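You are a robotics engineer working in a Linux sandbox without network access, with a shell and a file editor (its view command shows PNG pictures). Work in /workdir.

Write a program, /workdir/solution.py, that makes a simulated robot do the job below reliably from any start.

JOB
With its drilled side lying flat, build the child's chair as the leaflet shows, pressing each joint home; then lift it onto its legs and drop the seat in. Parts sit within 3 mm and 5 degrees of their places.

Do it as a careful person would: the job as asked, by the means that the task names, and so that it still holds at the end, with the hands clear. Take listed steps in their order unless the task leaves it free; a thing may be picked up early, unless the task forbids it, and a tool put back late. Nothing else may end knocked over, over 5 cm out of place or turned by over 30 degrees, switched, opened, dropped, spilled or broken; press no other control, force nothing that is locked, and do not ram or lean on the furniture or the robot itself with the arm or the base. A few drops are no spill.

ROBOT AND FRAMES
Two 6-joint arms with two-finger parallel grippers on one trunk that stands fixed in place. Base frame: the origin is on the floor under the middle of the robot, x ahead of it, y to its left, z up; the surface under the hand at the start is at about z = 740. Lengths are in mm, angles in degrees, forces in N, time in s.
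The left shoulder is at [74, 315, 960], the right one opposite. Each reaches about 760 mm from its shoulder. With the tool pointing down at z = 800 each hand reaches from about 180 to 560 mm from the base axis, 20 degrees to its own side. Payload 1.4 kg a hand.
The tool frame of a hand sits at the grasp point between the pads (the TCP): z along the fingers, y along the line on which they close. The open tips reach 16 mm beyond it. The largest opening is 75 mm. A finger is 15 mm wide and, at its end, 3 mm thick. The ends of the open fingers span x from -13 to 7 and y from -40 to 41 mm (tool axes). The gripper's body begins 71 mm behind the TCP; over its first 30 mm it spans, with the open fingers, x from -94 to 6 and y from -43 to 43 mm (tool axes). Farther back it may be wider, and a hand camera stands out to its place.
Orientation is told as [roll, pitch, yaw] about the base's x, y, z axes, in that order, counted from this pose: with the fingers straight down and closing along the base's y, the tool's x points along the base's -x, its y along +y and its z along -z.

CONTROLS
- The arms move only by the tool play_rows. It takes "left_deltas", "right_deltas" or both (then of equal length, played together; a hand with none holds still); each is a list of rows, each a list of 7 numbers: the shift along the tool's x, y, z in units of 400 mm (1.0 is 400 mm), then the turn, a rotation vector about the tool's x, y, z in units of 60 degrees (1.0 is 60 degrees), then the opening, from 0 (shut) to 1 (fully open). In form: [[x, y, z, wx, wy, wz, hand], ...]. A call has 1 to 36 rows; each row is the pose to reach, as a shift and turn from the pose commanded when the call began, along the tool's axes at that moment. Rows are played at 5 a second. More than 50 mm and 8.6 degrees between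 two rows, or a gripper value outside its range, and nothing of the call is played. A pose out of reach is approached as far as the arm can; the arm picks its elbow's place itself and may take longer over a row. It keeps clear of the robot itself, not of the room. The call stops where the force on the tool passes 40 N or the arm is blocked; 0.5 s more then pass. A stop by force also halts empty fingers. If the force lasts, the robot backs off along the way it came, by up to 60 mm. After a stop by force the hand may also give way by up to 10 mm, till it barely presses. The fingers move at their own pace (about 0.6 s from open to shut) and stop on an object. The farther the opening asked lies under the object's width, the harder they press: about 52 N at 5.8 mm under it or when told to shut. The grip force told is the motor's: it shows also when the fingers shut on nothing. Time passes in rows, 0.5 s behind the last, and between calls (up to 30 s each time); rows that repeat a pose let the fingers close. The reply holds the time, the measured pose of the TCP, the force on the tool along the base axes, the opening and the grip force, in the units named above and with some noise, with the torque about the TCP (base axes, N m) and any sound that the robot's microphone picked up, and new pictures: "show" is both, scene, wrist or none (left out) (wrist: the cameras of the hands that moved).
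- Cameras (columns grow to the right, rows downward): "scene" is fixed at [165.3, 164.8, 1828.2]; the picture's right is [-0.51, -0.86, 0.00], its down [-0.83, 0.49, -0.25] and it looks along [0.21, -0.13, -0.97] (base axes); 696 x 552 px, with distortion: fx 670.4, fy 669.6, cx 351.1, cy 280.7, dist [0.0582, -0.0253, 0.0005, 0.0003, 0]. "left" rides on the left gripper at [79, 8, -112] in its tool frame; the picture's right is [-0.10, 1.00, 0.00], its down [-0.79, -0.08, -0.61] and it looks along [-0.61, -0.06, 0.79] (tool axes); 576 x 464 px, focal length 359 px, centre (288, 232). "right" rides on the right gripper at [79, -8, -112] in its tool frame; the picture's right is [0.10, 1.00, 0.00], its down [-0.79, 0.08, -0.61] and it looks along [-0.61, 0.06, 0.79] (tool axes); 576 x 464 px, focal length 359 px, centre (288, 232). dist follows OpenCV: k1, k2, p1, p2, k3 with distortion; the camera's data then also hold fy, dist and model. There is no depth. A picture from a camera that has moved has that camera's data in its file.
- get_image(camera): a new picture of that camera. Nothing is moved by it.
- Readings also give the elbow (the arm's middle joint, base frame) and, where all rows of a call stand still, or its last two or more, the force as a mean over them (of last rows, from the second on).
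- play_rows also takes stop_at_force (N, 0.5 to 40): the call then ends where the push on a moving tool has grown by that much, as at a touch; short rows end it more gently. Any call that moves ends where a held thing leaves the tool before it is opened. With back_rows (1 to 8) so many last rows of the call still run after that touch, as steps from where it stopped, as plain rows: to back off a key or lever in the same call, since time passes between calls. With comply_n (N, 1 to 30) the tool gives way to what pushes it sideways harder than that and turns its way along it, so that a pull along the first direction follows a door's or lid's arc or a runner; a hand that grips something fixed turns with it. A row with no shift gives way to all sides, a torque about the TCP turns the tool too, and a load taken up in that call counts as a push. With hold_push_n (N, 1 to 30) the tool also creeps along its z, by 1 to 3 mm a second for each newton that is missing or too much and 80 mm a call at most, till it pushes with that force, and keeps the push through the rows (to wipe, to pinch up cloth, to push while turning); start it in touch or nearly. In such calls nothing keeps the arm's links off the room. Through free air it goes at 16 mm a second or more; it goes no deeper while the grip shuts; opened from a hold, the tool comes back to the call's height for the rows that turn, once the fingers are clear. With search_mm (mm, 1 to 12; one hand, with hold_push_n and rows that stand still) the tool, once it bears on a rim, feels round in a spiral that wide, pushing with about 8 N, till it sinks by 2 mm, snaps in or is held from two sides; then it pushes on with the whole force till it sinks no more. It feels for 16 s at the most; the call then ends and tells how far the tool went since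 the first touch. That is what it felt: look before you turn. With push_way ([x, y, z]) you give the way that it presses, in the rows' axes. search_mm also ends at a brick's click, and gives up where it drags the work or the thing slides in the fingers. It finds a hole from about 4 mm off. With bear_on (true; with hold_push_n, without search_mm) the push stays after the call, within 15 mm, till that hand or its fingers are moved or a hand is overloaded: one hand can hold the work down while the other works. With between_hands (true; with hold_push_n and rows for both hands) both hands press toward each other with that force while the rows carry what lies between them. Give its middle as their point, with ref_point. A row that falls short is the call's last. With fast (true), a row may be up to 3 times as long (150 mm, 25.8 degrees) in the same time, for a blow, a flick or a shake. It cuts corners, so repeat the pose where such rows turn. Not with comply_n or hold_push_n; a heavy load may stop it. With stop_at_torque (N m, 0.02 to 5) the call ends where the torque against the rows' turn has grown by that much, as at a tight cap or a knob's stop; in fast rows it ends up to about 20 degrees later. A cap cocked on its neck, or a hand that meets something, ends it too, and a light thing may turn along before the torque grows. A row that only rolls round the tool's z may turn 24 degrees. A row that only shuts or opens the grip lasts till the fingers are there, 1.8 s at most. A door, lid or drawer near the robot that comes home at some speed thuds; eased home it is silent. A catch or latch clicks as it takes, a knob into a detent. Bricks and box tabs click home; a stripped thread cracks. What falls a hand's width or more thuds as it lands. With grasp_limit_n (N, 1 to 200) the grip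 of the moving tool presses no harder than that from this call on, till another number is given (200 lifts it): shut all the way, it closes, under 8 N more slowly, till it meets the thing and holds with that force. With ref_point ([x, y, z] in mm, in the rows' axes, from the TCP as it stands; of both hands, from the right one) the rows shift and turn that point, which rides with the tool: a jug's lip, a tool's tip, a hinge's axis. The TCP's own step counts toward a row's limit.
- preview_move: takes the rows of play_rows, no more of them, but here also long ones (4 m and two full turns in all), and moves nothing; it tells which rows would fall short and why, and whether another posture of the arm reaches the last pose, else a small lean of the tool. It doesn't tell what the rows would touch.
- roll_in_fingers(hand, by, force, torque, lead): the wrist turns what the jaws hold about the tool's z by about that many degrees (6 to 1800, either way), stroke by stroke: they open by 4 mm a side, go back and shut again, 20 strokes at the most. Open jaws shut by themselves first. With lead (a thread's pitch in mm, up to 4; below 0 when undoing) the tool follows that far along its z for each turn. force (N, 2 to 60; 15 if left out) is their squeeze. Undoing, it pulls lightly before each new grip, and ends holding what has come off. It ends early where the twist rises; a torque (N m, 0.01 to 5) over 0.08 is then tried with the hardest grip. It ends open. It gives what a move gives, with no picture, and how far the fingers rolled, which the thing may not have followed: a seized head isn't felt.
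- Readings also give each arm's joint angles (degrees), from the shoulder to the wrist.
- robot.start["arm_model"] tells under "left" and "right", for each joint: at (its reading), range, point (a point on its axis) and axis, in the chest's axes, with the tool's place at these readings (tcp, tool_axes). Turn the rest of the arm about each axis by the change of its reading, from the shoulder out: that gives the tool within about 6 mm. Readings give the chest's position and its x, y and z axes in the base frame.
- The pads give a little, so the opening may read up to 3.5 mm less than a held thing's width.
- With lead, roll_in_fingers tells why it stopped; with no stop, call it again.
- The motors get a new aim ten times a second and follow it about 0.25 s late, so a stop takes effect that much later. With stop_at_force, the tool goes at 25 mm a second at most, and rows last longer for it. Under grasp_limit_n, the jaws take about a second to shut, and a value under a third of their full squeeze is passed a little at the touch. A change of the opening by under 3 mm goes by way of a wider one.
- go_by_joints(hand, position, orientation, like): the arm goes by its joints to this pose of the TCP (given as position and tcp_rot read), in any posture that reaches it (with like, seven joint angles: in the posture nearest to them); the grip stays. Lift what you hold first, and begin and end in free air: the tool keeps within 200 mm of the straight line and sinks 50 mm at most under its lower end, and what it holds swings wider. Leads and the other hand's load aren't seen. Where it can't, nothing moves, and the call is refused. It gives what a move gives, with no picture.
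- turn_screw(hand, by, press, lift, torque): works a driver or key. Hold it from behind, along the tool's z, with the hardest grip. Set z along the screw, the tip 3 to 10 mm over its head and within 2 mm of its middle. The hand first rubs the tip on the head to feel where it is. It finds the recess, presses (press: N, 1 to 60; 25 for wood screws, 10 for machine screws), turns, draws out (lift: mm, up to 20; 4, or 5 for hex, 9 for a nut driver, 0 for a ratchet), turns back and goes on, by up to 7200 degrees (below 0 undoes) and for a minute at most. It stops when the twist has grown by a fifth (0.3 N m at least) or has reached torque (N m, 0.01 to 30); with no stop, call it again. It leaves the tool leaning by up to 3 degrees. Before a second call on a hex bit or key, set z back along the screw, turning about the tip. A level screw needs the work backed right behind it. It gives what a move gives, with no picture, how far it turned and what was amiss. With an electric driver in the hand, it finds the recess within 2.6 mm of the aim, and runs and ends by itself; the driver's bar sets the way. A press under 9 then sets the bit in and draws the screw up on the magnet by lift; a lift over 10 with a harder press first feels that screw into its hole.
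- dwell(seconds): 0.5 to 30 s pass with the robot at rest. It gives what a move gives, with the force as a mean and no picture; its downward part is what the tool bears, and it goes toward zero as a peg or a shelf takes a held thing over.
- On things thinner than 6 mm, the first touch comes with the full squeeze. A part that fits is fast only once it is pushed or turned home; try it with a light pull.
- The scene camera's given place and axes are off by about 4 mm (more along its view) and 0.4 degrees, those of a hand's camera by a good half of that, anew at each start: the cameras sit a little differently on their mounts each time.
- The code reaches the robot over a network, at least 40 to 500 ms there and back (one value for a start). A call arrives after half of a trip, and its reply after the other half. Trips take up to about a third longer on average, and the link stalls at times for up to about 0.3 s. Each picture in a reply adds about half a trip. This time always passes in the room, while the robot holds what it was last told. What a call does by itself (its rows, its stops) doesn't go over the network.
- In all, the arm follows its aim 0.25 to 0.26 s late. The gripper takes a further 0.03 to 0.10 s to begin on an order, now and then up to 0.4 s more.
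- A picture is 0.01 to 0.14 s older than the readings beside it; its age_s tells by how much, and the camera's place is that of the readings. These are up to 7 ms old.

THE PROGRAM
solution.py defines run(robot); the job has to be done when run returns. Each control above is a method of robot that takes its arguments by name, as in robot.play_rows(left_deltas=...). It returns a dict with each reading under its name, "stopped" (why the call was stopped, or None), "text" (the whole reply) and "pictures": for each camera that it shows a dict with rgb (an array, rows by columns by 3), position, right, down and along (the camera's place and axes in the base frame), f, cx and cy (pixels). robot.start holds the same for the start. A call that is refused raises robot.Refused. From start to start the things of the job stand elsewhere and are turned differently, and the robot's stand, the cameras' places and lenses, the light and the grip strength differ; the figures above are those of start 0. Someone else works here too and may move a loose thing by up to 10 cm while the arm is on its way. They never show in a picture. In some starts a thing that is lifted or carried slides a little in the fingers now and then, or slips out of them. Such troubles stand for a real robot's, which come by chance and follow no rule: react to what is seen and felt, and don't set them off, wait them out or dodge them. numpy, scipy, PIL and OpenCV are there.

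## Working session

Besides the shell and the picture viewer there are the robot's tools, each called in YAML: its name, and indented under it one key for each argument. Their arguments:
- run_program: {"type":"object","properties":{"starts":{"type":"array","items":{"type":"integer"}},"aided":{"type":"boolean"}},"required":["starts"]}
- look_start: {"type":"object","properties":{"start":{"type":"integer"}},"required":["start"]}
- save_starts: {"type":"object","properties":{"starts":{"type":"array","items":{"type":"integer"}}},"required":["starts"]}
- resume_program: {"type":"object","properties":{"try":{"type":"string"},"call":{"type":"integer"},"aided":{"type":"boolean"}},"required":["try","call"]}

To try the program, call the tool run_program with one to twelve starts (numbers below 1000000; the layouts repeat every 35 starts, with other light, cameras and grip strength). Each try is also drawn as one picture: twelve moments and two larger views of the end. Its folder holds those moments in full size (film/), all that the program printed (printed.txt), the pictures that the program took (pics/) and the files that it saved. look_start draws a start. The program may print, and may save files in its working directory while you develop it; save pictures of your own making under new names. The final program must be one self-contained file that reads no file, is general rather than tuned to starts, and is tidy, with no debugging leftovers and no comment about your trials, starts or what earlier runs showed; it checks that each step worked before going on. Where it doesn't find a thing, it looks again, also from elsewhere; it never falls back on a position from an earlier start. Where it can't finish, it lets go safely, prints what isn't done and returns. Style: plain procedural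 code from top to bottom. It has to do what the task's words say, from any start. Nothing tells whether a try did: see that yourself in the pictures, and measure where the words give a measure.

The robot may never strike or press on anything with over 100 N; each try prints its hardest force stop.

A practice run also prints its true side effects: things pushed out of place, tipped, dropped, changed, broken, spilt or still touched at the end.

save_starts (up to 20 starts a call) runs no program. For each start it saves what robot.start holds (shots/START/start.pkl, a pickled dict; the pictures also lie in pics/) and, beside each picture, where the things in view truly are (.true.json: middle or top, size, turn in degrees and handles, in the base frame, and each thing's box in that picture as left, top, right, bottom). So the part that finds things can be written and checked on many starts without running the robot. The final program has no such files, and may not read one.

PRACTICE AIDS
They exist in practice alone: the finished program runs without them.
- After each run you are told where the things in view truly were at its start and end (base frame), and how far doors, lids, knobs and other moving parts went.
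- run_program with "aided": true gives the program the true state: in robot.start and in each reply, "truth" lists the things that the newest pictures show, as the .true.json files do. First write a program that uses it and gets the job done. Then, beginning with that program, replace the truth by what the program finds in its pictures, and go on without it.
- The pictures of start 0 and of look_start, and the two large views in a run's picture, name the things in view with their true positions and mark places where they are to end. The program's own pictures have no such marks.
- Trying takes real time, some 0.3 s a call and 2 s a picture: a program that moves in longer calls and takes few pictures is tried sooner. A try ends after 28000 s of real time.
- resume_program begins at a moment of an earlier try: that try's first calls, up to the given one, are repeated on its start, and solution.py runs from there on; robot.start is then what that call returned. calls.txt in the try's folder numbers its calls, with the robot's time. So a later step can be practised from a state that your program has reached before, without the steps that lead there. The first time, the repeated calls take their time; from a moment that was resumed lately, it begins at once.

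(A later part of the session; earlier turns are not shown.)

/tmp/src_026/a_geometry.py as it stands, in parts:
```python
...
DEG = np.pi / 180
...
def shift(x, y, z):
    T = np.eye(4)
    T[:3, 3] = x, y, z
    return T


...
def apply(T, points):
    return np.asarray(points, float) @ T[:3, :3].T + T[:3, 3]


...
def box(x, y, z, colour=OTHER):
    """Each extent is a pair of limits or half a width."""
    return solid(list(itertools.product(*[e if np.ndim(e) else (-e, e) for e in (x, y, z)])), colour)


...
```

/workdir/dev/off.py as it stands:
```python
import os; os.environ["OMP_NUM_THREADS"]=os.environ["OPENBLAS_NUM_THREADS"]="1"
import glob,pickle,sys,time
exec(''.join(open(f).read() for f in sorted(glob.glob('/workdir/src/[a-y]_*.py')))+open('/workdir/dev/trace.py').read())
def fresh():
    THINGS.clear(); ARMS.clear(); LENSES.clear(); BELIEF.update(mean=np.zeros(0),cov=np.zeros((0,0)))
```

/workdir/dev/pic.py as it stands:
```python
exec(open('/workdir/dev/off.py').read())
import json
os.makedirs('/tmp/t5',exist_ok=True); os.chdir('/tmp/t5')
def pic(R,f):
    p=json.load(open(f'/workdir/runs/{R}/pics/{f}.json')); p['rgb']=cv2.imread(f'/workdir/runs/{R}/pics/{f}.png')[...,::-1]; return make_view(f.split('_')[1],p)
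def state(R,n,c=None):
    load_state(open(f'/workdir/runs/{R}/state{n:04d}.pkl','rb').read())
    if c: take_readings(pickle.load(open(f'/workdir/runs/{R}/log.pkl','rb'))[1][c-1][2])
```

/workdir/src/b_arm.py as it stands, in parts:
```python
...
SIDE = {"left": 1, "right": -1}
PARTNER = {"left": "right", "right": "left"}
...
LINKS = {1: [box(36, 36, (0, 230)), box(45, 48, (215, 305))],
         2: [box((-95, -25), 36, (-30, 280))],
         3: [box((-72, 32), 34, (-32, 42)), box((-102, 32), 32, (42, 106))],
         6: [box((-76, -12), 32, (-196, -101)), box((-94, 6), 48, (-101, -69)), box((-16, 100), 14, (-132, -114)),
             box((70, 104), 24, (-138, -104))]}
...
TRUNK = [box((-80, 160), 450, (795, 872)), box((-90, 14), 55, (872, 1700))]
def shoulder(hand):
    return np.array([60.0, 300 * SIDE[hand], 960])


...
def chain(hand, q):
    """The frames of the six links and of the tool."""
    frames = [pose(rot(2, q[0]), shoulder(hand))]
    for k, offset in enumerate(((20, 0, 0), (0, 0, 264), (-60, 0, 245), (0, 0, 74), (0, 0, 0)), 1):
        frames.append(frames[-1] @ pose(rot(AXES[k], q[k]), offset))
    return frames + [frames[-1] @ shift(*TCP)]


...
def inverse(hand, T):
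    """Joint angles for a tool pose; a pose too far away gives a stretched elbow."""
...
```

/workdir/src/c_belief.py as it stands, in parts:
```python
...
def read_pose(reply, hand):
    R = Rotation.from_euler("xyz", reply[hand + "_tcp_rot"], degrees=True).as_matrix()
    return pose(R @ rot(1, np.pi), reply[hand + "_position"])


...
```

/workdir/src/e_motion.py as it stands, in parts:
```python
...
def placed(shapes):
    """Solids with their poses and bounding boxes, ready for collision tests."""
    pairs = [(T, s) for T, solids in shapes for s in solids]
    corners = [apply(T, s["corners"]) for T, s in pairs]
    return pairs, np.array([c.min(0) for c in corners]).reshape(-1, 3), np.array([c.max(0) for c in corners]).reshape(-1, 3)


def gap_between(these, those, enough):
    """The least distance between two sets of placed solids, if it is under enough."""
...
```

View /workdir/v/m.png

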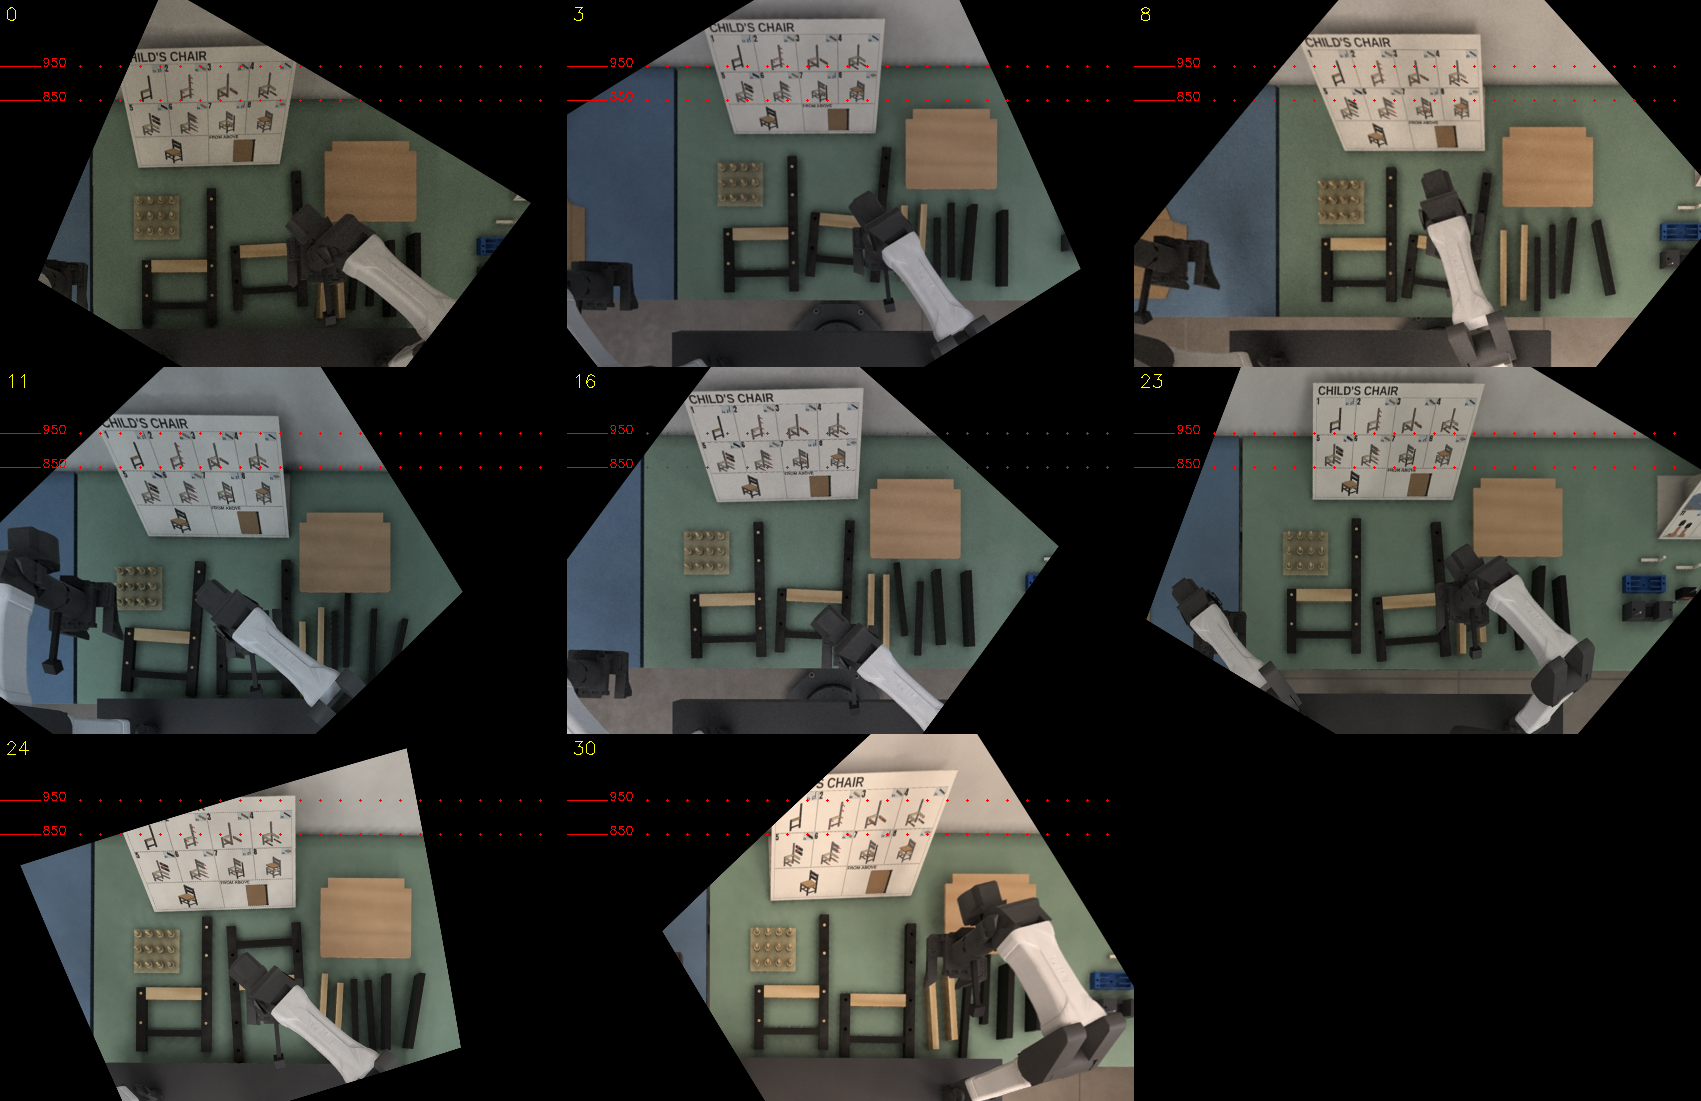

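```bash
cd /workdir; for s in 88 91 94; do grep -v -E "cand" runs/027_start$s/notes.txt | grep -B9 -A3 "held up" | cut -c1-300; echo; done; python3 - <<'F'
import pickle
for s,cs in ((88,range(177,183)),(91,range(153,159)),(94,range(119,125))):
  log=pickle.load(open(f'/workdir/runs/027_start{s}/log.pkl','rb'))[1]
  for c in cs:
    k,kw,r=log[c-1]
    if 'left_position' in r: print(s,c,k,[(a,len(b)) for a,b in kw.items() if 'delt' in a],r['left_position'],r['left_joint angles'],r['left_force'],r['stopped'],[l for l in r['text'].split('\n') if 'reach' in l])
F
```

```text
[577s c172] doubt [0.2  0.12 0.56]
[580s c173] ease right [-1.07 -0.54  0.36] [-0.15 -0.07 -0.01  0.18 -0.02 -0.09] bias [ 0.02 -0.    0.06 -0.08  0.02 -0.02] F [-0.3  1.6 -1.4]
[581s c174] grasped rail 2 17.1 |-
[584s c175]   view 94 right 2 rail 2:1.00
[584s c175] lifted |- [ 288.6  -545.98  808.35] [ 0.5  0.7 -1.6] (array([43.36, -0.04, 44.02]), np.float64(0.384912))
[598s c177]   view 95 right 13 rail 2:0.95
[603s c178]    >> left hand out of reach, approached as far as the arm can: row 15 (row 15: the arm would meet the robot's body; short by 4.0 mm and 1.0 degrees)
[605s c180]    >> left hand out of reach, approached as far as the arm can: row 2 (row 2: the arm would meet the robot's body; short by 9.0 mm and 2.0 degrees)
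[607s c182]    >> left hand out of reach, approached as far as the arm can: row 2 (row 2: the arm would meet the robot's body; short by 10.0 mm and 2.0 degrees)
[607s c182] SETBACK fit_rail (2,) the left arm is held up on its way
[607s c182] CHECKPOINT setback
[634s c188]   view 96 right 2 rail 2:1.00
[634s c188] hover [-39.47   0.69  -0.45  -0.49  -0.2    0.62] |-

[527s c149] doubt [0.26 0.16 0.51]
[530s c150] ease right [0.73 0.71 1.06] [ 0.12  0.14 -0.46  0.43  0.11  0.12] bias [ 0.03 -0.09  0.1  -0.1   0.02 -0.04] F [ 0.9 -0.4  0.2]
[532s c151] grasped rail 1 17.4 |rail 1 T[333, -490, 758] y102 t90 d[2.2 2.1 0. ]
[534s c152]   view 85 right 4 rail 1:1.00
[534s c152] lifted |rail 1 T[332, -490, 805] y102 t90 d[2.2 2.2 0.5] [ 422.42 -469.16  807.64] [-6.   1.9 -2.3] (array([86.91, -0.48, 26.55]), np.float64(0.769824))
[543s c153]   view 86 right 1 rail 1:0.83
[548s c154]    >> left hand out of reach, approached as far as the arm can: row 15 (row 15: the arm would meet the robot's body; short by 8.0 mm and 1.0 degrees)
[550s c156]    >> left hand out of reach, approached as far as the arm can: row 1 (row 1: the arm would meet the robot's body; short by 3.0 mm and 1.0 degrees)
[552s c158]    >> left hand out of reach, approached as far as the arm can: row 2 (row 2: the arm would meet the robot's body; short by 7.0 mm and 1.0 degrees)
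[552s c158] SETBACK fit_rail (1,) the left arm is held up on its way
[552s c158] CHECKPOINT setback
[572s c163]   view 87 right 3 rail 1:1.00
[572s c163] hover [-39.16  -0.88   0.72   0.48  -0.66  -0.24] |rail 1 T[333, -490, 797] y101 t89 d[3.1 1.4 0.2]

[417s c115] doubt [0.57 0.13 0.3 ]
[421s c116] ease right [-1.24  0.71 -0.19] [ 0.11  0.01 -0.09  0.39 -0.14 -0.03] bias [-0.   -0.02  0.03 -0.06  0.03 -0.09] F [ 1.8  0.7 -1. ]
[422s c117] grasped rail 0 17.4 |rail 0 T[288, -209, 758] y-92 t90 d[2.1 3.2 0.1]
[425s c118]   view 68 right 8 rail 0:1.00
[425s c118] lifted |rail 0 T[285, -210, 804] y-92 t90 d[ 2.   3.7 -0.1] [ 344.98 -208.35  805.5 ] [-0.5 -1.  -2.3] (array([ 53.49,  -0.1 , -22.88]), np.float64(0.769824))
[434s c119]   view 69 right 5 lower:0.70 rail 0:0.93
[439s c120]    >> left hand out of reach, approached as far as the arm can: row 13 (row 13: the arm would meet the robot's body; short by 20.0 mm and 4.0 degrees)
[441s c122]    >> left hand out of reach, approached as far as the arm can: row 1 (row 1: the arm would meet the robot's body; short by 6.0 mm and 1.0 degrees)
[443s c124]    >> left hand out of reach, approached as far as the arm can: row 1 (row 1: the arm would meet the robot's body; short by 5.0 mm and 1.0 degrees)
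[443s c124] SETBACK fit_rail (0,) the left arm is held up on its way
[443s c124] CHECKPOINT setback
[458s c128]    >> stopped in row 35 (right hand): the held thing left the tool; the commanded pose is now the measured one
[458s c128] SETBACK fit_rail (0,) rail 0 has slipped out of the fingers

88 177 play_rows [('right_deltas', 25)] [184.0, 513.5, 1185.6] [-59.9, -25.2, 0.0, 85.2, 69.7, 89.9, -0.1] [0.1, 0.6, -0.6] None []
88 178 play_rows [('left_deltas', 21)] [252.9, 215.6, 912.2] [-16.0, -5.2, 0.0, 142.3, 43.2, 34.4, -6.8] [3.3, 2.8, -0.2] None ["left hand out of reach, approached as far as the arm can: row 15 (row 15: the arm would meet the robot's body; short by 4.0 mm and 1.0 degrees)"]
88 179 go_by_joints [] [252.2, 215.7, 911.4] [-16.1, -5.2, 0.0, 142.5, 43.2, 34.5, -6.9] [0.9, 0.6, -0.8] None []
88 180 play_rows [('left_deltas', 8)] [251.5, 214.9, 911.4] [-15.8, -4.9, 0.0, 142.5, 43.2, 34.3, -6.9] [0.2, 0.5, -0.9] None ["left hand out of reach, approached as far as the arm can: row 2 (row 2: the arm would meet the robot's body; short by 9.0 mm and 2.0 degrees)"]
88 181 go_by_joints [] [251.7, 215.1, 911.3] [-15.9, -4.9, 0.0, 142.5, 43.2, 34.3, -6.9] [0.4, -0.1, -0.1] None []
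88 182 play_rows [('left_deltas', 8)] [251.4, 215.0, 911.3] [-15.9, -4.9, 0.0, 142.5, 43.2, 34.3, -6.9] [1.0, 1.1, 1.0] None ["left hand out of reach, approached as far as the arm can: row 2 (row 2: the arm would meet the robot's body; short by 10.0 mm and 2.0 degrees)"]
91 153 play_rows [('right_deltas', 35)] [183.8, 515.1, 1185.0] [-59.8, -24.9, 0.0, 85.2, 69.5, 90.4, 0.1] [-0.1, 0.5, 0.1] None []
91 154 play_rows [('left_deltas', 20)] [202.1, 174.8, 939.3] [7.4, -44.0, 0.0, 151.2, 41.9, 55.8, 19.5] [-1.7, -2.3, -1.9] None ["left hand out of reach, approached as far as the arm can: row 15 (row 15: the arm would meet the robot's body; short by 8.0 mm and 1.0 degrees)"]
91 155 go_by_joints [] [201.8, 174.4, 939.8] [7.6, -44.3, 0.0, 151.2, 41.9, 55.7, 19.4] [-0.3, 0.5, 0.4] None []
91 156 play_rows [('left_deltas', 7)] [201.5, 174.1, 939.9] [7.8, -44.4, 0.0, 151.2, 41.9, 55.8, 19.6] [0.2, 2.0, 1.4] None ["left hand out of reach, approached as far as the arm can: row 1 (row 1: the arm would meet the robot's body; short by 3.0 mm and 1.0 degrees)"]
91 157 go_by_joints [] [201.5, 174.2, 939.9] [7.7, -44.3, 0.0, 151.2, 41.9, 55.7, 19.6] [-0.1, 1.2, -0.3] None []
91 158 play_rows [('left_deltas', 7)] [200.7, 173.1, 940.0] [8.1, -44.7, 0.0, 151.4, 41.8, 55.8, 19.8] [0.8, 2.1, 0.3] None ["left hand out of reach, approached as far as the arm can: row 2 (row 2: the arm would meet the robot's body; short by 7.0 mm and 1.0 degrees)"]
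94 119 play_rows [('right_deltas', 36)] [184.6, 513.5, 1186.1] [-59.8, -24.9, 0.0, 84.9, 69.8, 89.7, -0.2] [1.5, -0.1, -1.8] None []
94 120 play_rows [('left_deltas', 20)] [258.3, 215.8, 969.2] [19.9, -45.2, 0.0, 142.5, 39.6, 86.9, 3.7] [2.7, 1.4, 2.5] None ["left hand out of reach, approached as far as the arm can: row 13 (row 13: the arm would meet the robot's body; short by 20.0 mm and 4.0 degrees)"]
94 121 go_by_joints [] [258.5, 216.2, 969.3] [19.6, -45.2, 0.0, 142.5, 39.6, 86.8, 3.6] [-0.1, -2.2, -0.6] None []
94 122 play_rows [('left_deltas', 9)] [258.5, 215.5, 969.1] [19.9, -45.2, 0.0, 142.6, 39.5, 86.9, 3.7] [0.8, 1.1, 1.8] None ["left hand out of reach, approached as far as the arm can: row 1 (row 1: the arm would meet the robot's body; short by 6.0 mm and 1.0 degrees)"]
94 123 go_by_joints [] [258.6, 215.7, 969.2] [19.8, -45.2, 0.0, 142.5, 39.5, 86.8, 3.6] [0.6, -0.1, 0.0] None []
94 124 play_rows [('left_deltas', 9)] [258.2, 215.2, 969.1] [19.9, -45.3, 0.0, 142.6, 39.5, 86.7, 3.6] [0.6, -0.4, 0.2] None ["left hand out of reach, approached as far as the arm can: row 1 (row 1: the arm would meet the robot's body; short by 5.0 mm and 1.0 degrees)"]
```

```bash
cd /workdir; for s in 89 91; do grep -v -E "cand" runs/027_start$s/notes.txt | grep -B9 -A8 "no free way" | cut -c1-250; echo; done;  grep -v cand runs/027_start80/notes.txt | grep -B6 -A3 -E "was blocked|no arm gets" | cut -c1-250;  grep -v cand runs/027_start89/notes.txt | grep -B6 -A3 -E "seat is not" | cut -c1-250
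```

```text
[1776s c492]   view 236 left 10 seat:0.87
[1776s c492] seat down 9.97 [10.45  2.42  1.75  7.01  3.68  1.72  5.95  3.03  0.58] |seat T[587, 320, 934] y-105 t1 d[ 1.2  2.  12.1]
[1776s c492] CHECKPOINT seat down
[1779s c493] ease left [-0.69  0.28 -0.17] [ 0.13 -0.01  0.18 -0.03  0.09  0.06] bias [ 0.02 -0.05 -0.16  0.05  0.01 -0.06] F [ 0.8  1.2 -2.8]
[1782s c494] ease left [ 0.1  -0.04 -0.93] [-0.07  0.26 -0.2   0.03  0.23  0.09] bias [ 0.05 -0.18 -0.06  0.04 -0.11 -0.1 ] F [-0.1  0.4  1.1]
[1782s c494] seat tipped [-1.8   2.36  0.86 -1.76  3.21  0.86  8.18  2.52  0.11] |seat T[587, 321, 933] y-105 t3 d[ 2.   1.5 10.1]
[1786s c497]   view 237 right 6 
[1786s c497]   view 238 left 9 
[1786s c497] seat left [-3.91 -0.89  0.36 -0.09  0.21  0.05] |seat T[584, 321, 928] y-105 t0 d[ 2.1  2.  11.4] |lower T[621, 435, 940] y-15 t90 d[ 3.3  1.8 -0. ]
[1786s c497] SETBACK drop_seat_in () the right arm finds no free way
[1786s c497] CHECKPOINT setback
[1786s c497] REVIEW []
[1800s c500]   view 239 scene 4 
[1812s c502]   view 240 right 9 
[1816s c503] ease right [-5.94  3.84 -2.57] [ 0.47  0.14  0.1   0.03 -0.27 -0.1 ] bias [0. 0. 0. 0. 0. 0.] F [-1.7 -2.5 -0.2]
[1818s c504]   view 241 right 9 
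[1832s c506]   view 242 left 5 lower:0.56
[1832s c507]   view 243 scene 4 

[1760s c508]   view 241 left 8 seat:0.94
[1760s c508] seat down 7.39 [ 7.61  3.77 -0.61  4.84  3.55 -0.63  4.93  3.66 -0.44] |seat T[494, 387, 933] y-102 t1 d[ 4.   4.1 11.5]
[1760s c508] CHECKPOINT seat down
[1763s c509] ease left [-0.3  -0.58 -0.33] [-0.11  0.11  0.29 -0.61 -0.1  -0.13] bias [ 0.05 -0.15 -0.02  0.15  0.12  0.01] F [-0.3  1.5 -3.2]
[1765s c510] ease left [-0.3  -0.16  0.26] [ 0.05 -0.29 -0.07  0.79  0.18  0.52] bias [ 0.03 -0.01  0.02 -0.25  0.03 -0.25] F [-0.2 -1.2 -2.6]
[1765s c510] seat tipped [-0.88  2.84  0.81 -1.32  3.46  0.81  9.24  2.86  0.28] |seat T[494, 386, 933] y-102 t3 d[ 4.8  3.9 11. ]
[1769s c513]   view 242 right 5 rail 4:0.67
[1769s c513]   view 243 left 8 
[1769s c513] seat left [-3.37 -1.01  0.29 -0.03 -0.21  0.1 ] |seat T[493, 386, 928] y-101 t0 d[ 4.   4.3 11.4] |lower T[522, 503, 940] y-11 t90 d[4.5 3.7 0.1]
[1769s c513] SETBACK drop_seat_in () the right arm finds no free way
[1769s c513] CHECKPOINT setback
[1769s c513] REVIEW []
[1782s c516]   view 244 scene 4 upper:0.68
[1795s c518]   view 245 right 9 
[1799s c519] ease right [-6.29  2.76 -2.91] [ 0.41  0.02  0.2   0.2  -0.27 -0.21] bias [0. 0. 0. 0. 0. 0.] F [-3.1 -7.6  2.6]
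[1801s c520]   view 246 right 9 
[1815s c523]   view 247 left 4 
[1815s c524]   view 248 scene 5 lower:0.67 upper:0.65

[198s c43]   view 33 left 8 rail 5:0.46 dowel 1:0.91
[198s c43] look [0.26 0.35 0.43] [0.58 1.2  0.4 ] |dowel 1 T[509, -214, 783] y-165 t0 d[ 1.9 -2.7  0.3] |lower T[423, -119, 749] y-90 t0 d[ 2.2 -2.4 -0. ]
[202s c44] ease left [ 0.12  0.18 -0.16] [ 0.   -0.57  1.42 -1.19  0.02  0.  ] bias [ 0.02 -0.2   0.54 -0.44  0.03 -0.02] F [ 5.  -3.8 -0.8]
[202s c44] entered [ 0.28 -0.01  3.87] |dowel 1 T[508, -215, 768] y-165 t0 d[ 2.8 -2.  -0.2]
[205s c45] ease left [ 0.93 -1.24  2.41] [-0.01  0.09 -0.46 -0.05  0.14 -0.05] bias [ 0.02 -0.2   0.54 -0.44  0.03 -0.02] F [ 9.  -8.8 -1.3]
[205s c45] entered [ 1.06 -1.53  0.45] |dowel 1 T[509, -216, 764] y-165 t0 d[ 2.6 -2.4  0.4]
[208s c46]    >> stopped in row 11 (left hand): the arm was blocked; the commanded pose is now the measured one
[208s c46] press 8 [-0.34  0.33  8.23] [ 509.79 -213.6   788.7 ]
[214s c49]   view 34 left 7 rail 5:0.58
[214s c49] placed [np.float64(0.9655172413793104)] |dowel 1 T[509, -217, 764] y-165 t0 d[ 2.4 -2.2  0. ] |lower T[425, -121, 749] y-90 t0 d[ 1.8 -1.8  0. ]
--
[1088s c287] ease right [1.23 0.06 4.05] [-0.07 -0.11 -0.62  0.71 -0.31 -0.12] bias [ 0.19 -0.2   0.53 -0.46  0.22 -0.02] F [ 1.4 -0.2  0.8]
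[1088s c287] entered [1.57 0.62 2.05] |rail 4 T[507, -219, 877] y165 t1 d[ 2.  -1.7  0.1]
[1091s c288] ease right [ 0.63 -0.47  0.82] [-0.08 -0.04 -0.18  0.14  0.08 -0.04] bias [ 0.19 -0.2   0.53 -0.46  0.22 -0.02] F [-2.2  0.2 -0.2]
[1091s c288] entered [ 0.85 -0.68 -4.18] |rail 4 T[506, -220, 871] y165 t0 d[ 2.4 -1.3 -0.2]
[1095s c290]   view 146 right 6 
[1095s c290] left {'snap': False, 'pop': False} [-0.28  0.56  0.05 -0.04  0.32 76.57] |rail 4 T[506, -219, 869] y165 t0 d[ 1.5 -1.7 -1. ] |lower T[421, -123, 749] y-90 t0 d[ 2.1 -2.1 -0.1]
[1095s c290] SETBACK fit_rail (4,) no arm gets at the part
[1095s c290] CHECKPOINT setback
[1099s c291] REVIEW []
[1109s c294]   view 147 scene 16 rail 2:0.46
[1652s c460] doubt [2.22 1.82 0.2 ]
[1652s c461]   view 220 scene 10 
[1652s c461] doubt2 [0.77 0.74 0.18]
[1656s c462] ease left [-2.47 -1.61 -0.35] [-0.16  0.08  0.2  -0.46 -0.03 -0.12] bias [ 0.06 -0.04 -0.12  0.08  0.01 -0.13] F [-6.7  7.7  4.9]
[1658s c463] ease left [-3.13 -0.79 -1.11] [-0.26 -0.54  1.3  -0.64 -0.23  0.05] bias [ 0.1   0.03 -0.3   0.17  0.04 -0.14] F [-1.9  2.7  1.2]
[1660s c464] ease left [ 0.23 -3.    4.13] [-0.07  0.54 -1.85  0.95 -0.08  0.03] bias [ 0.11 -0.04 -0.04  0.03  0.06 -0.14] F [-2.1  3.   0.8]
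[1660s c464] SETBACK drop_seat_in () seat is not where it was
[1660s c464] CHECKPOINT setback
[1663s c465] REVIEW ['seat']
[1678s c468]   view 221 scene 10 
```

```bash
cd /workdir; grep -h "out of reach" runs/02[3-7]_*/notes.txt | sed -E 's/.*\(row [0-9]+: ([^;]*);.*/\1/' | sort | uniq -c; cat > /tmp/q.py <<'F'
exec(open('/workdir/dev/pic.py').read())
for R in sorted(os.listdir('/workdir/runs')):
  if not os.path.exists(f'/workdir/runs/{R}/log.pkl'): continue
  try: log=pickle.load(open(f'/workdir/runs/{R}/log.pkl','rb'))[1]
  except Exception: continue
  last=-9
  for c,(k,kw,r) in enumerate(log):
    if k=='play_rows' and "robot's body" in r['text']:
      if c-last>3:
        h='left' if 'left hand out' in r['text'] else 'right'
        q=inverse(h,read_pose(r,h)); F=chain(h,q); o=PARTNER[h]; Fo=chain(o,inverse(o,read_pose(r,o)))
        print(R,c,h,(q/DEG).round(),'tcp',F[6][:3,3].round(),'cam',apply(F[6],(90,0,-120)).round(),'elbow',F[2][:3,3].round(),'j4',F[3][:3,3].round(),'wrist',F[4][:3,3].round())
        g=lambda a,b:round(gap_between(placed(a),placed(b),300))
        print('     to trunk',[g([(F[k],LINKS[k])],[(np.eye(4),TRUNK)]) for k in (6,3,2,1)],'to upper arm',[g([(F[k],LINKS[k])],[(F[1],LINKS[1])]) for k in (6,3)],'to pedestal',[g([(F[k],LINKS[k])],[(shift(*shoulder(h)),[box(45,45,(-100,40))])]) for k in (6,3)],'other',g([(F[k],LINKS[k]) for k in LINKS],[(Fo[k],LINKS[k]) for k in LINKS]))
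      last=c
F
python3 /tmp/q.py
```

```text
      1 joint 4 at its end (1 is at the shoulder)
      1 the arm can't take that pose from this posture
     17 the arm would meet the robot's bodyTraceback (most recent call last):
  File "/tmp/q.py", line 7, in <module>
    for c,(k,kw,r) in enumerate(log):
          ^^^^^^^^
ValueError: too many values to unpack (expected 3)
```

```bash
cd /workdir; sed -i "s/^  last=-9/  last=-9\n  if R<'010': continue/" /tmp/q.py; python3 /tmp/q.py; grep -B3 -A2 -E "joint 4 at|can't take" runs/02[3-7]_*/notes.txt | cut -c1-330
```

```text
024_start52 189 right [  80.   30.  113.   19.   62. -111.] tcp [294.  62. 923.] cam [ 227.   64. 1057.] elbow [  87. -151. 1189.] j4 [ 121.   41. 1029.] wrist [125.  63. 959.]
     to trunk [9, 40, 46, 35] to upper arm [135, 114] to pedestal [269, 250] other 72
026_start39 487 right [ 92.  42. 116. -72.  65. -87.] tcp [215. 154. 956.] cam [148.  20. 943.] elbow [  54. -103. 1156.] j4 [ 49.  45. 952.] wrist [ 47. 119. 957.]
     to trunk [21, 1, -1, -10] to upper arm [105, 91] to pedestal [190, 262] other 59
026_start39 497 right [ 92.  42. 115. -71.  66. -87.] tcp [217. 153. 956.] cam [149.  20. 943.] elbow [  54. -103. 1156.] j4 [ 50.  46. 952.] wrist [ 48. 120. 957.]
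     to trunk [22, 2, 0, -9] to upper arm [104, 92] to pedestal [190, 263] other 43
027_start88 177 left [ 16.  -5. 142.  43.  56.   7.] tcp [253. 216. 912.] cam [138. 292. 972.] elbow [  56.  299. 1223.] j4 [ 259.  357. 1084.] wrist [ 258.  357. 1010.]
     to trunk [62, 106, 160, 85] to upper arm [3, 118] to pedestal [15, 113] other 47
027_start89 191 right [ 86.  34.  97.  41.  45. -99.] tcp [238. 111. 908.] cam [ 216.  104. 1056.] elbow [  72. -134. 1180.] j4 [  88.   91. 1067.] wrist [ 89. 102. 994.]
     to trunk [16, 37, 26, 15] to upper arm [135, 114] to pedestal [300, 300] other 52
027_start91 153 left [ -7. -44. 151.  42.  34. -19.] tcp [202. 175. 939.] cam [ 76. 234. 995.] elbow [-102.  321. 1150.] j4 [ 147.  289. 1135.] wrist [ 185.  284. 1071.]
     to trunk [82, 155, 192, 63] to upper arm [-4, 79] to pedestal [-8, 52] other 124
027_start94 119 left [-20. -45. 143.  40.   3.  -4.] tcp [258. 216. 969.] cam [120. 267. 996.] elbow [ -97.  357. 1146.] j4 [ 138.  272. 1174.] wrist [ 186.  255. 1120.]
     to trunk [87, 166, 170, 62] to upper arm [7, 119] to pedestal [-2, 75] other 144
runs/027_start89/notes.txt-[681s c195] CHECKPOINT fit_rail
runs/027_start89/notes.txt-[681s c195] STEP fit_rail (3,)
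runs/027_start89/notes.txt-[681s c195] plan rail 3 right 1.71 17 [ 0.71  0.   -0.71] [-11.   0.   0.] [ 13.  12. 140.  28. -44.  84.] [  8.  28. 142. -38.   1.  -2.]
runs/027_start89/notes.txt:[703s c199]    >> right hand out of reach, approached as far as the arm can: row 16 (row 16: the arm can't take that pose from this posture; short by 17.0 mm and 1.0 degrees)
runs/027_start89/notes.txt:[707s c201]    >> right hand out of reach, approached as far as the arm can: row 10 (row 10: joint 4 at its end (1 is at the shoulder); short by 6.0 mm and 2.0 degrees)
runs/027_start89/notes.txt-[715s c203]   view 109 right 7 
runs/027_start89/notes.txt-[718s c204] ease right [-0.46  0.32  1.13] [ 0.12 -0.36  0.    0.37  0.19  0.13] bias [ 0.05 -0.09  0.1  -0.11  0.12 -0.01] F [-1.8  0.2 -0.6]
```

```bash
cd /workdir; cat > /tmp/q.py <<'F'
exec(open('/workdir/dev/pic.py').read())
g=lambda a,b:round(gap_between(placed(a),placed(b),60))
for R in sorted(os.listdir('/workdir/runs')):
  if R<'024' or not os.path.exists(f'/workdir/runs/{R}/log.pkl'): continue
  log=pickle.load(open(f'/workdir/runs/{R}/log.pkl','rb'))[1]
  a=[];b=[]
  for c,(k,kw,r) in enumerate(log):
    for h in SIDE:
      if h+'_deltas' in kw:
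        q=inverse(h,read_pose(r,h)); F=chain(h,q); me=[(F[6],LINKS[6])]; bad='!'*("robot's body" in r['text'])
        x=g(me,[(np.eye(4),TRUNK)]); y=g(me,[(F[1],LINKS[1])])
        if x<26: a.append(f'{c+1}:{x}{bad}')
        if y<35: b.append(f'{c+1}:{y}{bad}({q[2]/DEG:.0f})')
  print(R,'trunk',*a,'| self',*b)
F
python3 /tmp/q.py; grep -v cand runs/027_start89/notes.txt | grep -E "c(18[5-9]|19[0-9]|20[0-9])\]" | cut -c1-220
```

```text
024_start37 trunk 106:18 107:19 150:16 174:25 197:21 235:25 | self
024_start41 trunk 75:20 76:18 77:18 78:19 79:19 80:20 106:21 107:20 108:20 109:20 110:20 111:19 199:25 | self 2:34(112)
024_start43 trunk 96:25 189:20 195:23 237:25 252:20 253:25 260:15 261:19 463:23 | self 102:1(143)
024_start46 trunk | self
024_start48 trunk 97:24 102:25 130:19 131:20 | self
024_start50 trunk 101:21 102:16 103:17 104:16 105:16 106:17 107:15 175:7 176:7 177:6 178:6 179:5 193:25 194:25 | self
024_start52 trunk 122:25 123:25 124:25 187:21 188:14 189:12 190:9! 191:9 192:-3 193:3 | self
024_start55 trunk 118:15 119:15 145:15 173:22 | self 2:34(112)
026_start36 trunk 61:18 62:12 63:11 64:10 65:10 66:11 67:11 68:13 88:20 89:17 90:16 91:12 92:12 93:11 94:11 95:11 96:13 187:19 509:21 | self 104:26(143)
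026_start37 trunk 104:19 105:21 107:23 113:20 114:20 115:19 210:22 | self 235:26(122)
026_start38 trunk 131:22 161:25 202:24 262:24 | self 1:34(112)
026_start39 trunk 74:23 75:21 76:18 77:17 78:17 79:17 80:18 81:18 101:24 102:24 103:25 178:5 179:3 181:12 183:13 185:13 186:12 187:13 188:12 189:13 190:13 191:-19 253:10 254:8 255:25 256:24 257:24 467:9 468:15 488:21! 490:22! 492:22! 498:22! 500:22! 502:22! 508:22 509:22 510:21 | self 121:13(150) 182:12(147)
026_start40 trunk 68:25 69:25 70:25 93:20 94:17 95:17 96:17 97:16 98:18 99:17 100:17 101:17 102:18 103:18 127:22 128:19 129:18 130:20 131:20 195:18 198:20 199:22 212:17 226:19 227:17 228:18 229:18 230:19 428:17 429:16 430:17 431:17 432:21 | self 178:23(147)
026_start41 trunk 86:22 87:21 88:20 89:21 90:20 91:21 115:24 116:23 117:23 118:24 119:24 120:24 214:24 215:21 216:21 217:25 | self 2:34(112) 194:30(139) 230:14(146)
026_start44 trunk 111:25 146:19 280:14 281:14 282:19 | self
026_start46 trunk 70:24 71:25 72:25 100:18 101:14 104:25 105:25 130:13 131:10 133:18 134:18 135:18 163:13 164:12 166:22 167:22 168:22 264:24 265:24 501:24 502:21 | self 138:0(140)
026_start50 trunk 28:18 29:17 30:17 31:17 32:18 33:18 34:17 113:20 114:21 115:17 116:17 117:17 118:16 119:17 120:16 187:23 188:21 189:20 190:20 191:20 192:19 | self 504:31(67)
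026_start55 trunk 104:15 105:14 164:16 | self 184:21(132)
027_start80 trunk 103:23 104:20 105:15 106:14 107:13 108:14 109:14 110:19 | self
027_start82 trunk 105:23 106:22 107:22 108:22 109:22 110:22 111:23 163:18 177:25 195:8 | self
027_start84 trunk 103:24 104:23 105:24 106:24 109:18 110:20 137:25 138:24 172:18 173:15 174:17 175:17 176:23 206:23 275:15 276:15 | self 2:34(112)
027_start86 trunk 205:24 | self 175:6(157)
027_start88 trunk | self 140:13(141) 178:3!(142) 180:2!(142) 182:2!(143) 203:12(135)
027_start89 trunk 177:24 185:24 187:24 190:24 191:19 192:16! 193:16 194:7 195:20 | self 2:34(112)
027_start91 trunk 93:24 103:25 104:23 105:23 106:23 107:23 108:21 109:22 110:23 143:23 144:21 145:21 146:21 147:21 217:22 245:24 246:24 291:23 292:23 300:25 301:25 302:25 304:24 305:24 306:22 | self 154:-4!(151) 156:-4!(151) 158:-4!(151) 176:13(151)
027_start92 trunk 86:22 87:23 88:23 89:22 90:22 91:21 93:18 94:20 118:19 119:19 120:19 169:17 170:19 200:10 201:10 240:24 241:23 242:20 243:20 244:16 373:19 374:18 375:23 376:24 | self
027_start93 trunk 79:25 85:23 104:24 105:19 106:20 107:16 108:15 109:14 110:15 111:14 112:24 113:10 114:7 115:17 116:17 117:18 267:25 268:25 269:21 270:20 271:21 272:21 | self
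027_start94 trunk 114:23 144:23 198:22 201:24 202:24 203:23 204:23 205:22 264:25 265:22 266:21 267:20 268:20 269:19 | self 120:7!(143) 122:7!(143) 124:7!(143) 376:34(48)
[662s c185] ease right [-0.2   0.51  0.28] [ 0.09  0.13 -0.15  0.03  0.22  0.31] bias [ 0.05 -0.23  0.15 -0.02  0.09 -0.08] F [-0.1  0.9 -0.5]
[662s c185]   view 104 right 7 rail 2:1.00
[662s c186]   view 105 left 9 rail 2:0.99
[662s c186] look [-0.21  0.98  0.16] [0.19 0.33 0.31] |- |lower T[378, 1, 749] y-90 t0 d[-0.2  2.1  0.1]
[665s c187] ease right [-0.47  0.04  0.36] [ 0.11  0.   -0.01  0.05  0.14  0.12] bias [ 0.01 -0.23  0.16 -0.03  0.05 -0.12] F [-0.8 -0.9  0. ]
[665s c187]   view 106 right 7 rail 2:1.00
[665s c188]   view 107 left 9 rail 2:0.99
[665s c188] look [0.1  0.1  0.52] [0.16 0.28 0.28] |- |lower T[378, 1, 749] y-90 t0 d[-0.2  2.   0.1]
[669s c189] ease right [ 0.52 -0.23  0.03] [-0.04 -0.08  0.21 -0.23  0.16 -0.31] bias [ 0.01 -0.23  0.16 -0.03  0.05 -0.12] F [ 0.2  0.1 -0.7]
[669s c189] entered [ 0.88 -0.53  9.06] |-
[672s c190] ease right [ 0.46 -0.53  2.34] [-0.06 -0.28 -0.08  0.3   0.08  0.14] bias [ 0.01 -0.23  0.16 -0.03  0.05 -0.12] F [ 0.1  0.5 -0.3]
[672s c190] entered [ 0.63 -0.23  0.35] |-
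[674s c191] ease right [ 0.32 -0.62  1.71] [-0.02 -0.31  0.18  0.03  0.15 -0.28] bias [ 0.01 -0.23  0.16 -0.03  0.05 -0.12] F [-0.7  4.2 -0.5]
[676s c192]    >> right hand out of reach, approached as far as the arm can: row 4 (row 4: the arm would meet the robot's body; short by 7.0 mm and 1.0 degrees) | heard: snap
[676s c192] press 8 [ 0.  -1.9  6.1] [250.86  98.4  895.61]
[681s c195]   view 108 right 5 upper:0.69
[681s c195] left {'snap': True, 'pop': False} [ 0.07 -0.04 -0.05  0.    0.01 -0.1 ] |- |lower T[377, 0, 749] y-90 t0 d[-0.9  2.1  0.1]
[681s c195] CHECKPOINT fit_rail
[681s c195] STEP fit_rail (3,)
[681s c195] plan rail 3 right 1.71 17 [ 0.71  0.   -0.71] [-11.   0.   0.] [ 13.  12. 140.  28. -44.  84.] [  8.  28. 142. -38.   1.  -2.]
[703s c199]    >> right hand out of reach, approached as far as the arm can: row 16 (row 16: the arm can't take that pose from this posture; short by 17.0 mm and 1.0 degrees)
[707s c201]    >> right hand out of reach, approached as far as the arm can: row 10 (row 10: joint 4 at its end (1 is at the shoulder); short by 6.0 mm and 2.0 degrees)
[715s c203]   view 109 right 7 
[718s c204] ease right [-0.46  0.32  1.13] [ 0.12 -0.36  0.    0.37  0.19  0.13] bias [ 0.05 -0.09  0.1  -0.11  0.12 -0.01] F [-1.8  0.2 -0.6]
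[718s c204]   view 110 right 7 
[718s c204] doubt [2.98 0.43 0.17]
[718s c205]   view 111 scene 19 
[718s c205] doubt2 [0.6  0.15 0.17]
[722s c206] ease right [ 0.63  0.68 -0.01] [ 0.1   0.09 -0.1  -0.07 -0.06 -0.08] bias [ 0.03 -0.1   0.11 -0.1   0.12 -0.  ] F [ 3.9  0.3 -4.7]
[724s c207] grasped rail 3 17.0 |rail 3 T[454, -250, 749] y-82 t90 d[-1.9  2.4 -0.1]
[726s c208] ease right [ 0.44 -0.4  -0.21] [-0.06  0.12  0.   -0.24  0.03  0.02] bias [ 0.03 -0.1   0.11 -0.1   0.12 -0.  ] F [ 0.8  0.  -0.5]
[729s c209]   view 112 right 7 rail 3:0.99
[729s c209] lifted |rail 3 T[444, -249, 799] y-82 t90 d[-1.4  1.1  0.3] [ 442.79 -247.62  809.58] [ 1.5  0.2 -2.7] (array([ 8.05, -0.28,  7.09]), np.float64(0.384912))
```

```bash
cd /workdir; cat > /tmp/q.py <<'F'
exec(open('/workdir/dev/pic.py').read())
log=pickle.load(open(f'/workdir/runs/027_start89/log.pkl','rb'))[1]
for c in range(190,205):
    k,kw,r=log[c-1]
    if 'right_position' in r: print(c,k,[(a,len(b)) if 'delt' in a else (a,b) for a,b in kw.items()],r['right_position'],(inverse('right',read_pose(r,'right'))/DEG).round(),r['right_force'],r['stopped'])
F
python3 /tmp/q.py; sed -n 190,206p runs/027_start89/calls.txt | cut -c1-250
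```

```text
190 play_rows [('show', 'none'), ('right_deltas', 9)] [239.7, 111.3, 917.9] [ 86.  33.  96.  43.  45. -99.] [0.1, 0.5, -0.3] None
191 play_rows [('show', 'none'), ('right_deltas', 8)] [239.4, 111.3, 912.3] [ 86.  34.  96.  41.  46. -99.] [-0.7, 4.2, -0.5] None
192 play_rows [('show', 'none'), ('right_deltas', 10)] [237.5, 111.2, 907.8] [ 86.  34.  97.  41.  45. -99.] [0.0, -1.9, 6.1] None
193 play_rows [('show', 'none'), ('right_deltas', 1)] [237.9, 111.5, 908.0] [ 86.  34.  96.  42.  45. -99.] [0.6, -1.0, 2.6] None
194 play_rows [('show', 'none'), ('right_deltas', 2)] [232.8, 107.4, 891.7] [ 86.  35.  97.  42.  42. -99.] [0.2, 2.2, 0.5] None
195 play_rows [('show', 'wrist'), ('right_deltas', 8)] [215.8, 99.5, 911.1] [ 87.  33.  92.  54.  38. -97.] [1.3, -1.7, -1.5] None
196 play_rows [('show', 'none'), ('left_deltas', 17)] [215.7, 99.7, 911.4] [ 87.  33.  92.  54.  38. -97.] [1.2, -0.1, -1.7] None
197 go_by_joints [('hand', 'right'), ('position', [218.95514676298757, 106.97707592158577, 940.5975100338437]), ('orientation', [-0.46022208994189756, 42.444741928826545, -177.81155785468755])] [219.4, 104.8, 936.0] [ 88.  31.  92.  54.  42. -96.] [0.2, 1.2, -0.1] None
198 play_rows [('show', 'none'), ('right_deltas', 36)] [362.8, -166.6, 1358.6] [ 21. -14.  61.  50. -11. -20.] [-2.5, 1.7, -8.2] None
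199 play_rows [('show', 'none'), ('right_deltas', 36)] [193.5, -232.2, 1575.4] [-171.  -12.   48.  276.   12. -164.] [0.0, 0.7, -3.9] None
200 go_by_joints [('hand', 'right'), ('position', [193.50000000000006, -232.2, 1575.3999999999999]), ('orientation', [173.3, -49.10000000000001, -146.5])] [193.0, -231.4, 1575.5] [-172.  -12.   48.  276.   13. -163.] [-0.4, -0.3, -1.0] None
201 play_rows [('show', 'none'), ('right_deltas', 36)] [180.7, -203.6, 1347.7] [ 12. -25.  43.  88. -17.  30.] [0.4, -0.3, 5.6] None
202 go_by_joints [('hand', 'right'), ('position', [180.69999999999993, -203.60000000000002, 1347.7]), ('orientation', [62.69999999999998, -51.79999999999999, -38.29999999999998])] [180.3, -203.8, 1348.2] [ 12. -24.  43.  89. -17.  30.] [-0.2, 0.0, -3.0] None
203 play_rows [('show', 'wrist'), ('right_deltas', 25)] [429.5, -246.5, 816.1] [  9.  13. 146. -28.   1.  -2.] [0.2, 0.6, 2.0] None
204 play_rows [('show', 'wrist'), ('right_deltas', 8)] [432.9, -250.7, 803.0] [  8.  17. 146. -31.   1.  -2.] [-1.8, 0.2, -0.6] None
190 671.8 s play_rows
191 674.3 s play_rows
192 676.0 s play_rows
193 677.1 s play_rows
194 678.7 s play_rows
195 681.3 s play_rows
196 688.3 s play_rows
197 689.5 s go_by_joints
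198 698.7 s play_rows
199 703.2 s play_rows
200 704.3 s go_by_joints
201 707.4 s play_rows
202 708.6 s go_by_joints
203 714.6 s play_rows
204 717.9 s play_rows
205 718.7 s get_image
206 722.5 s play_rows
```

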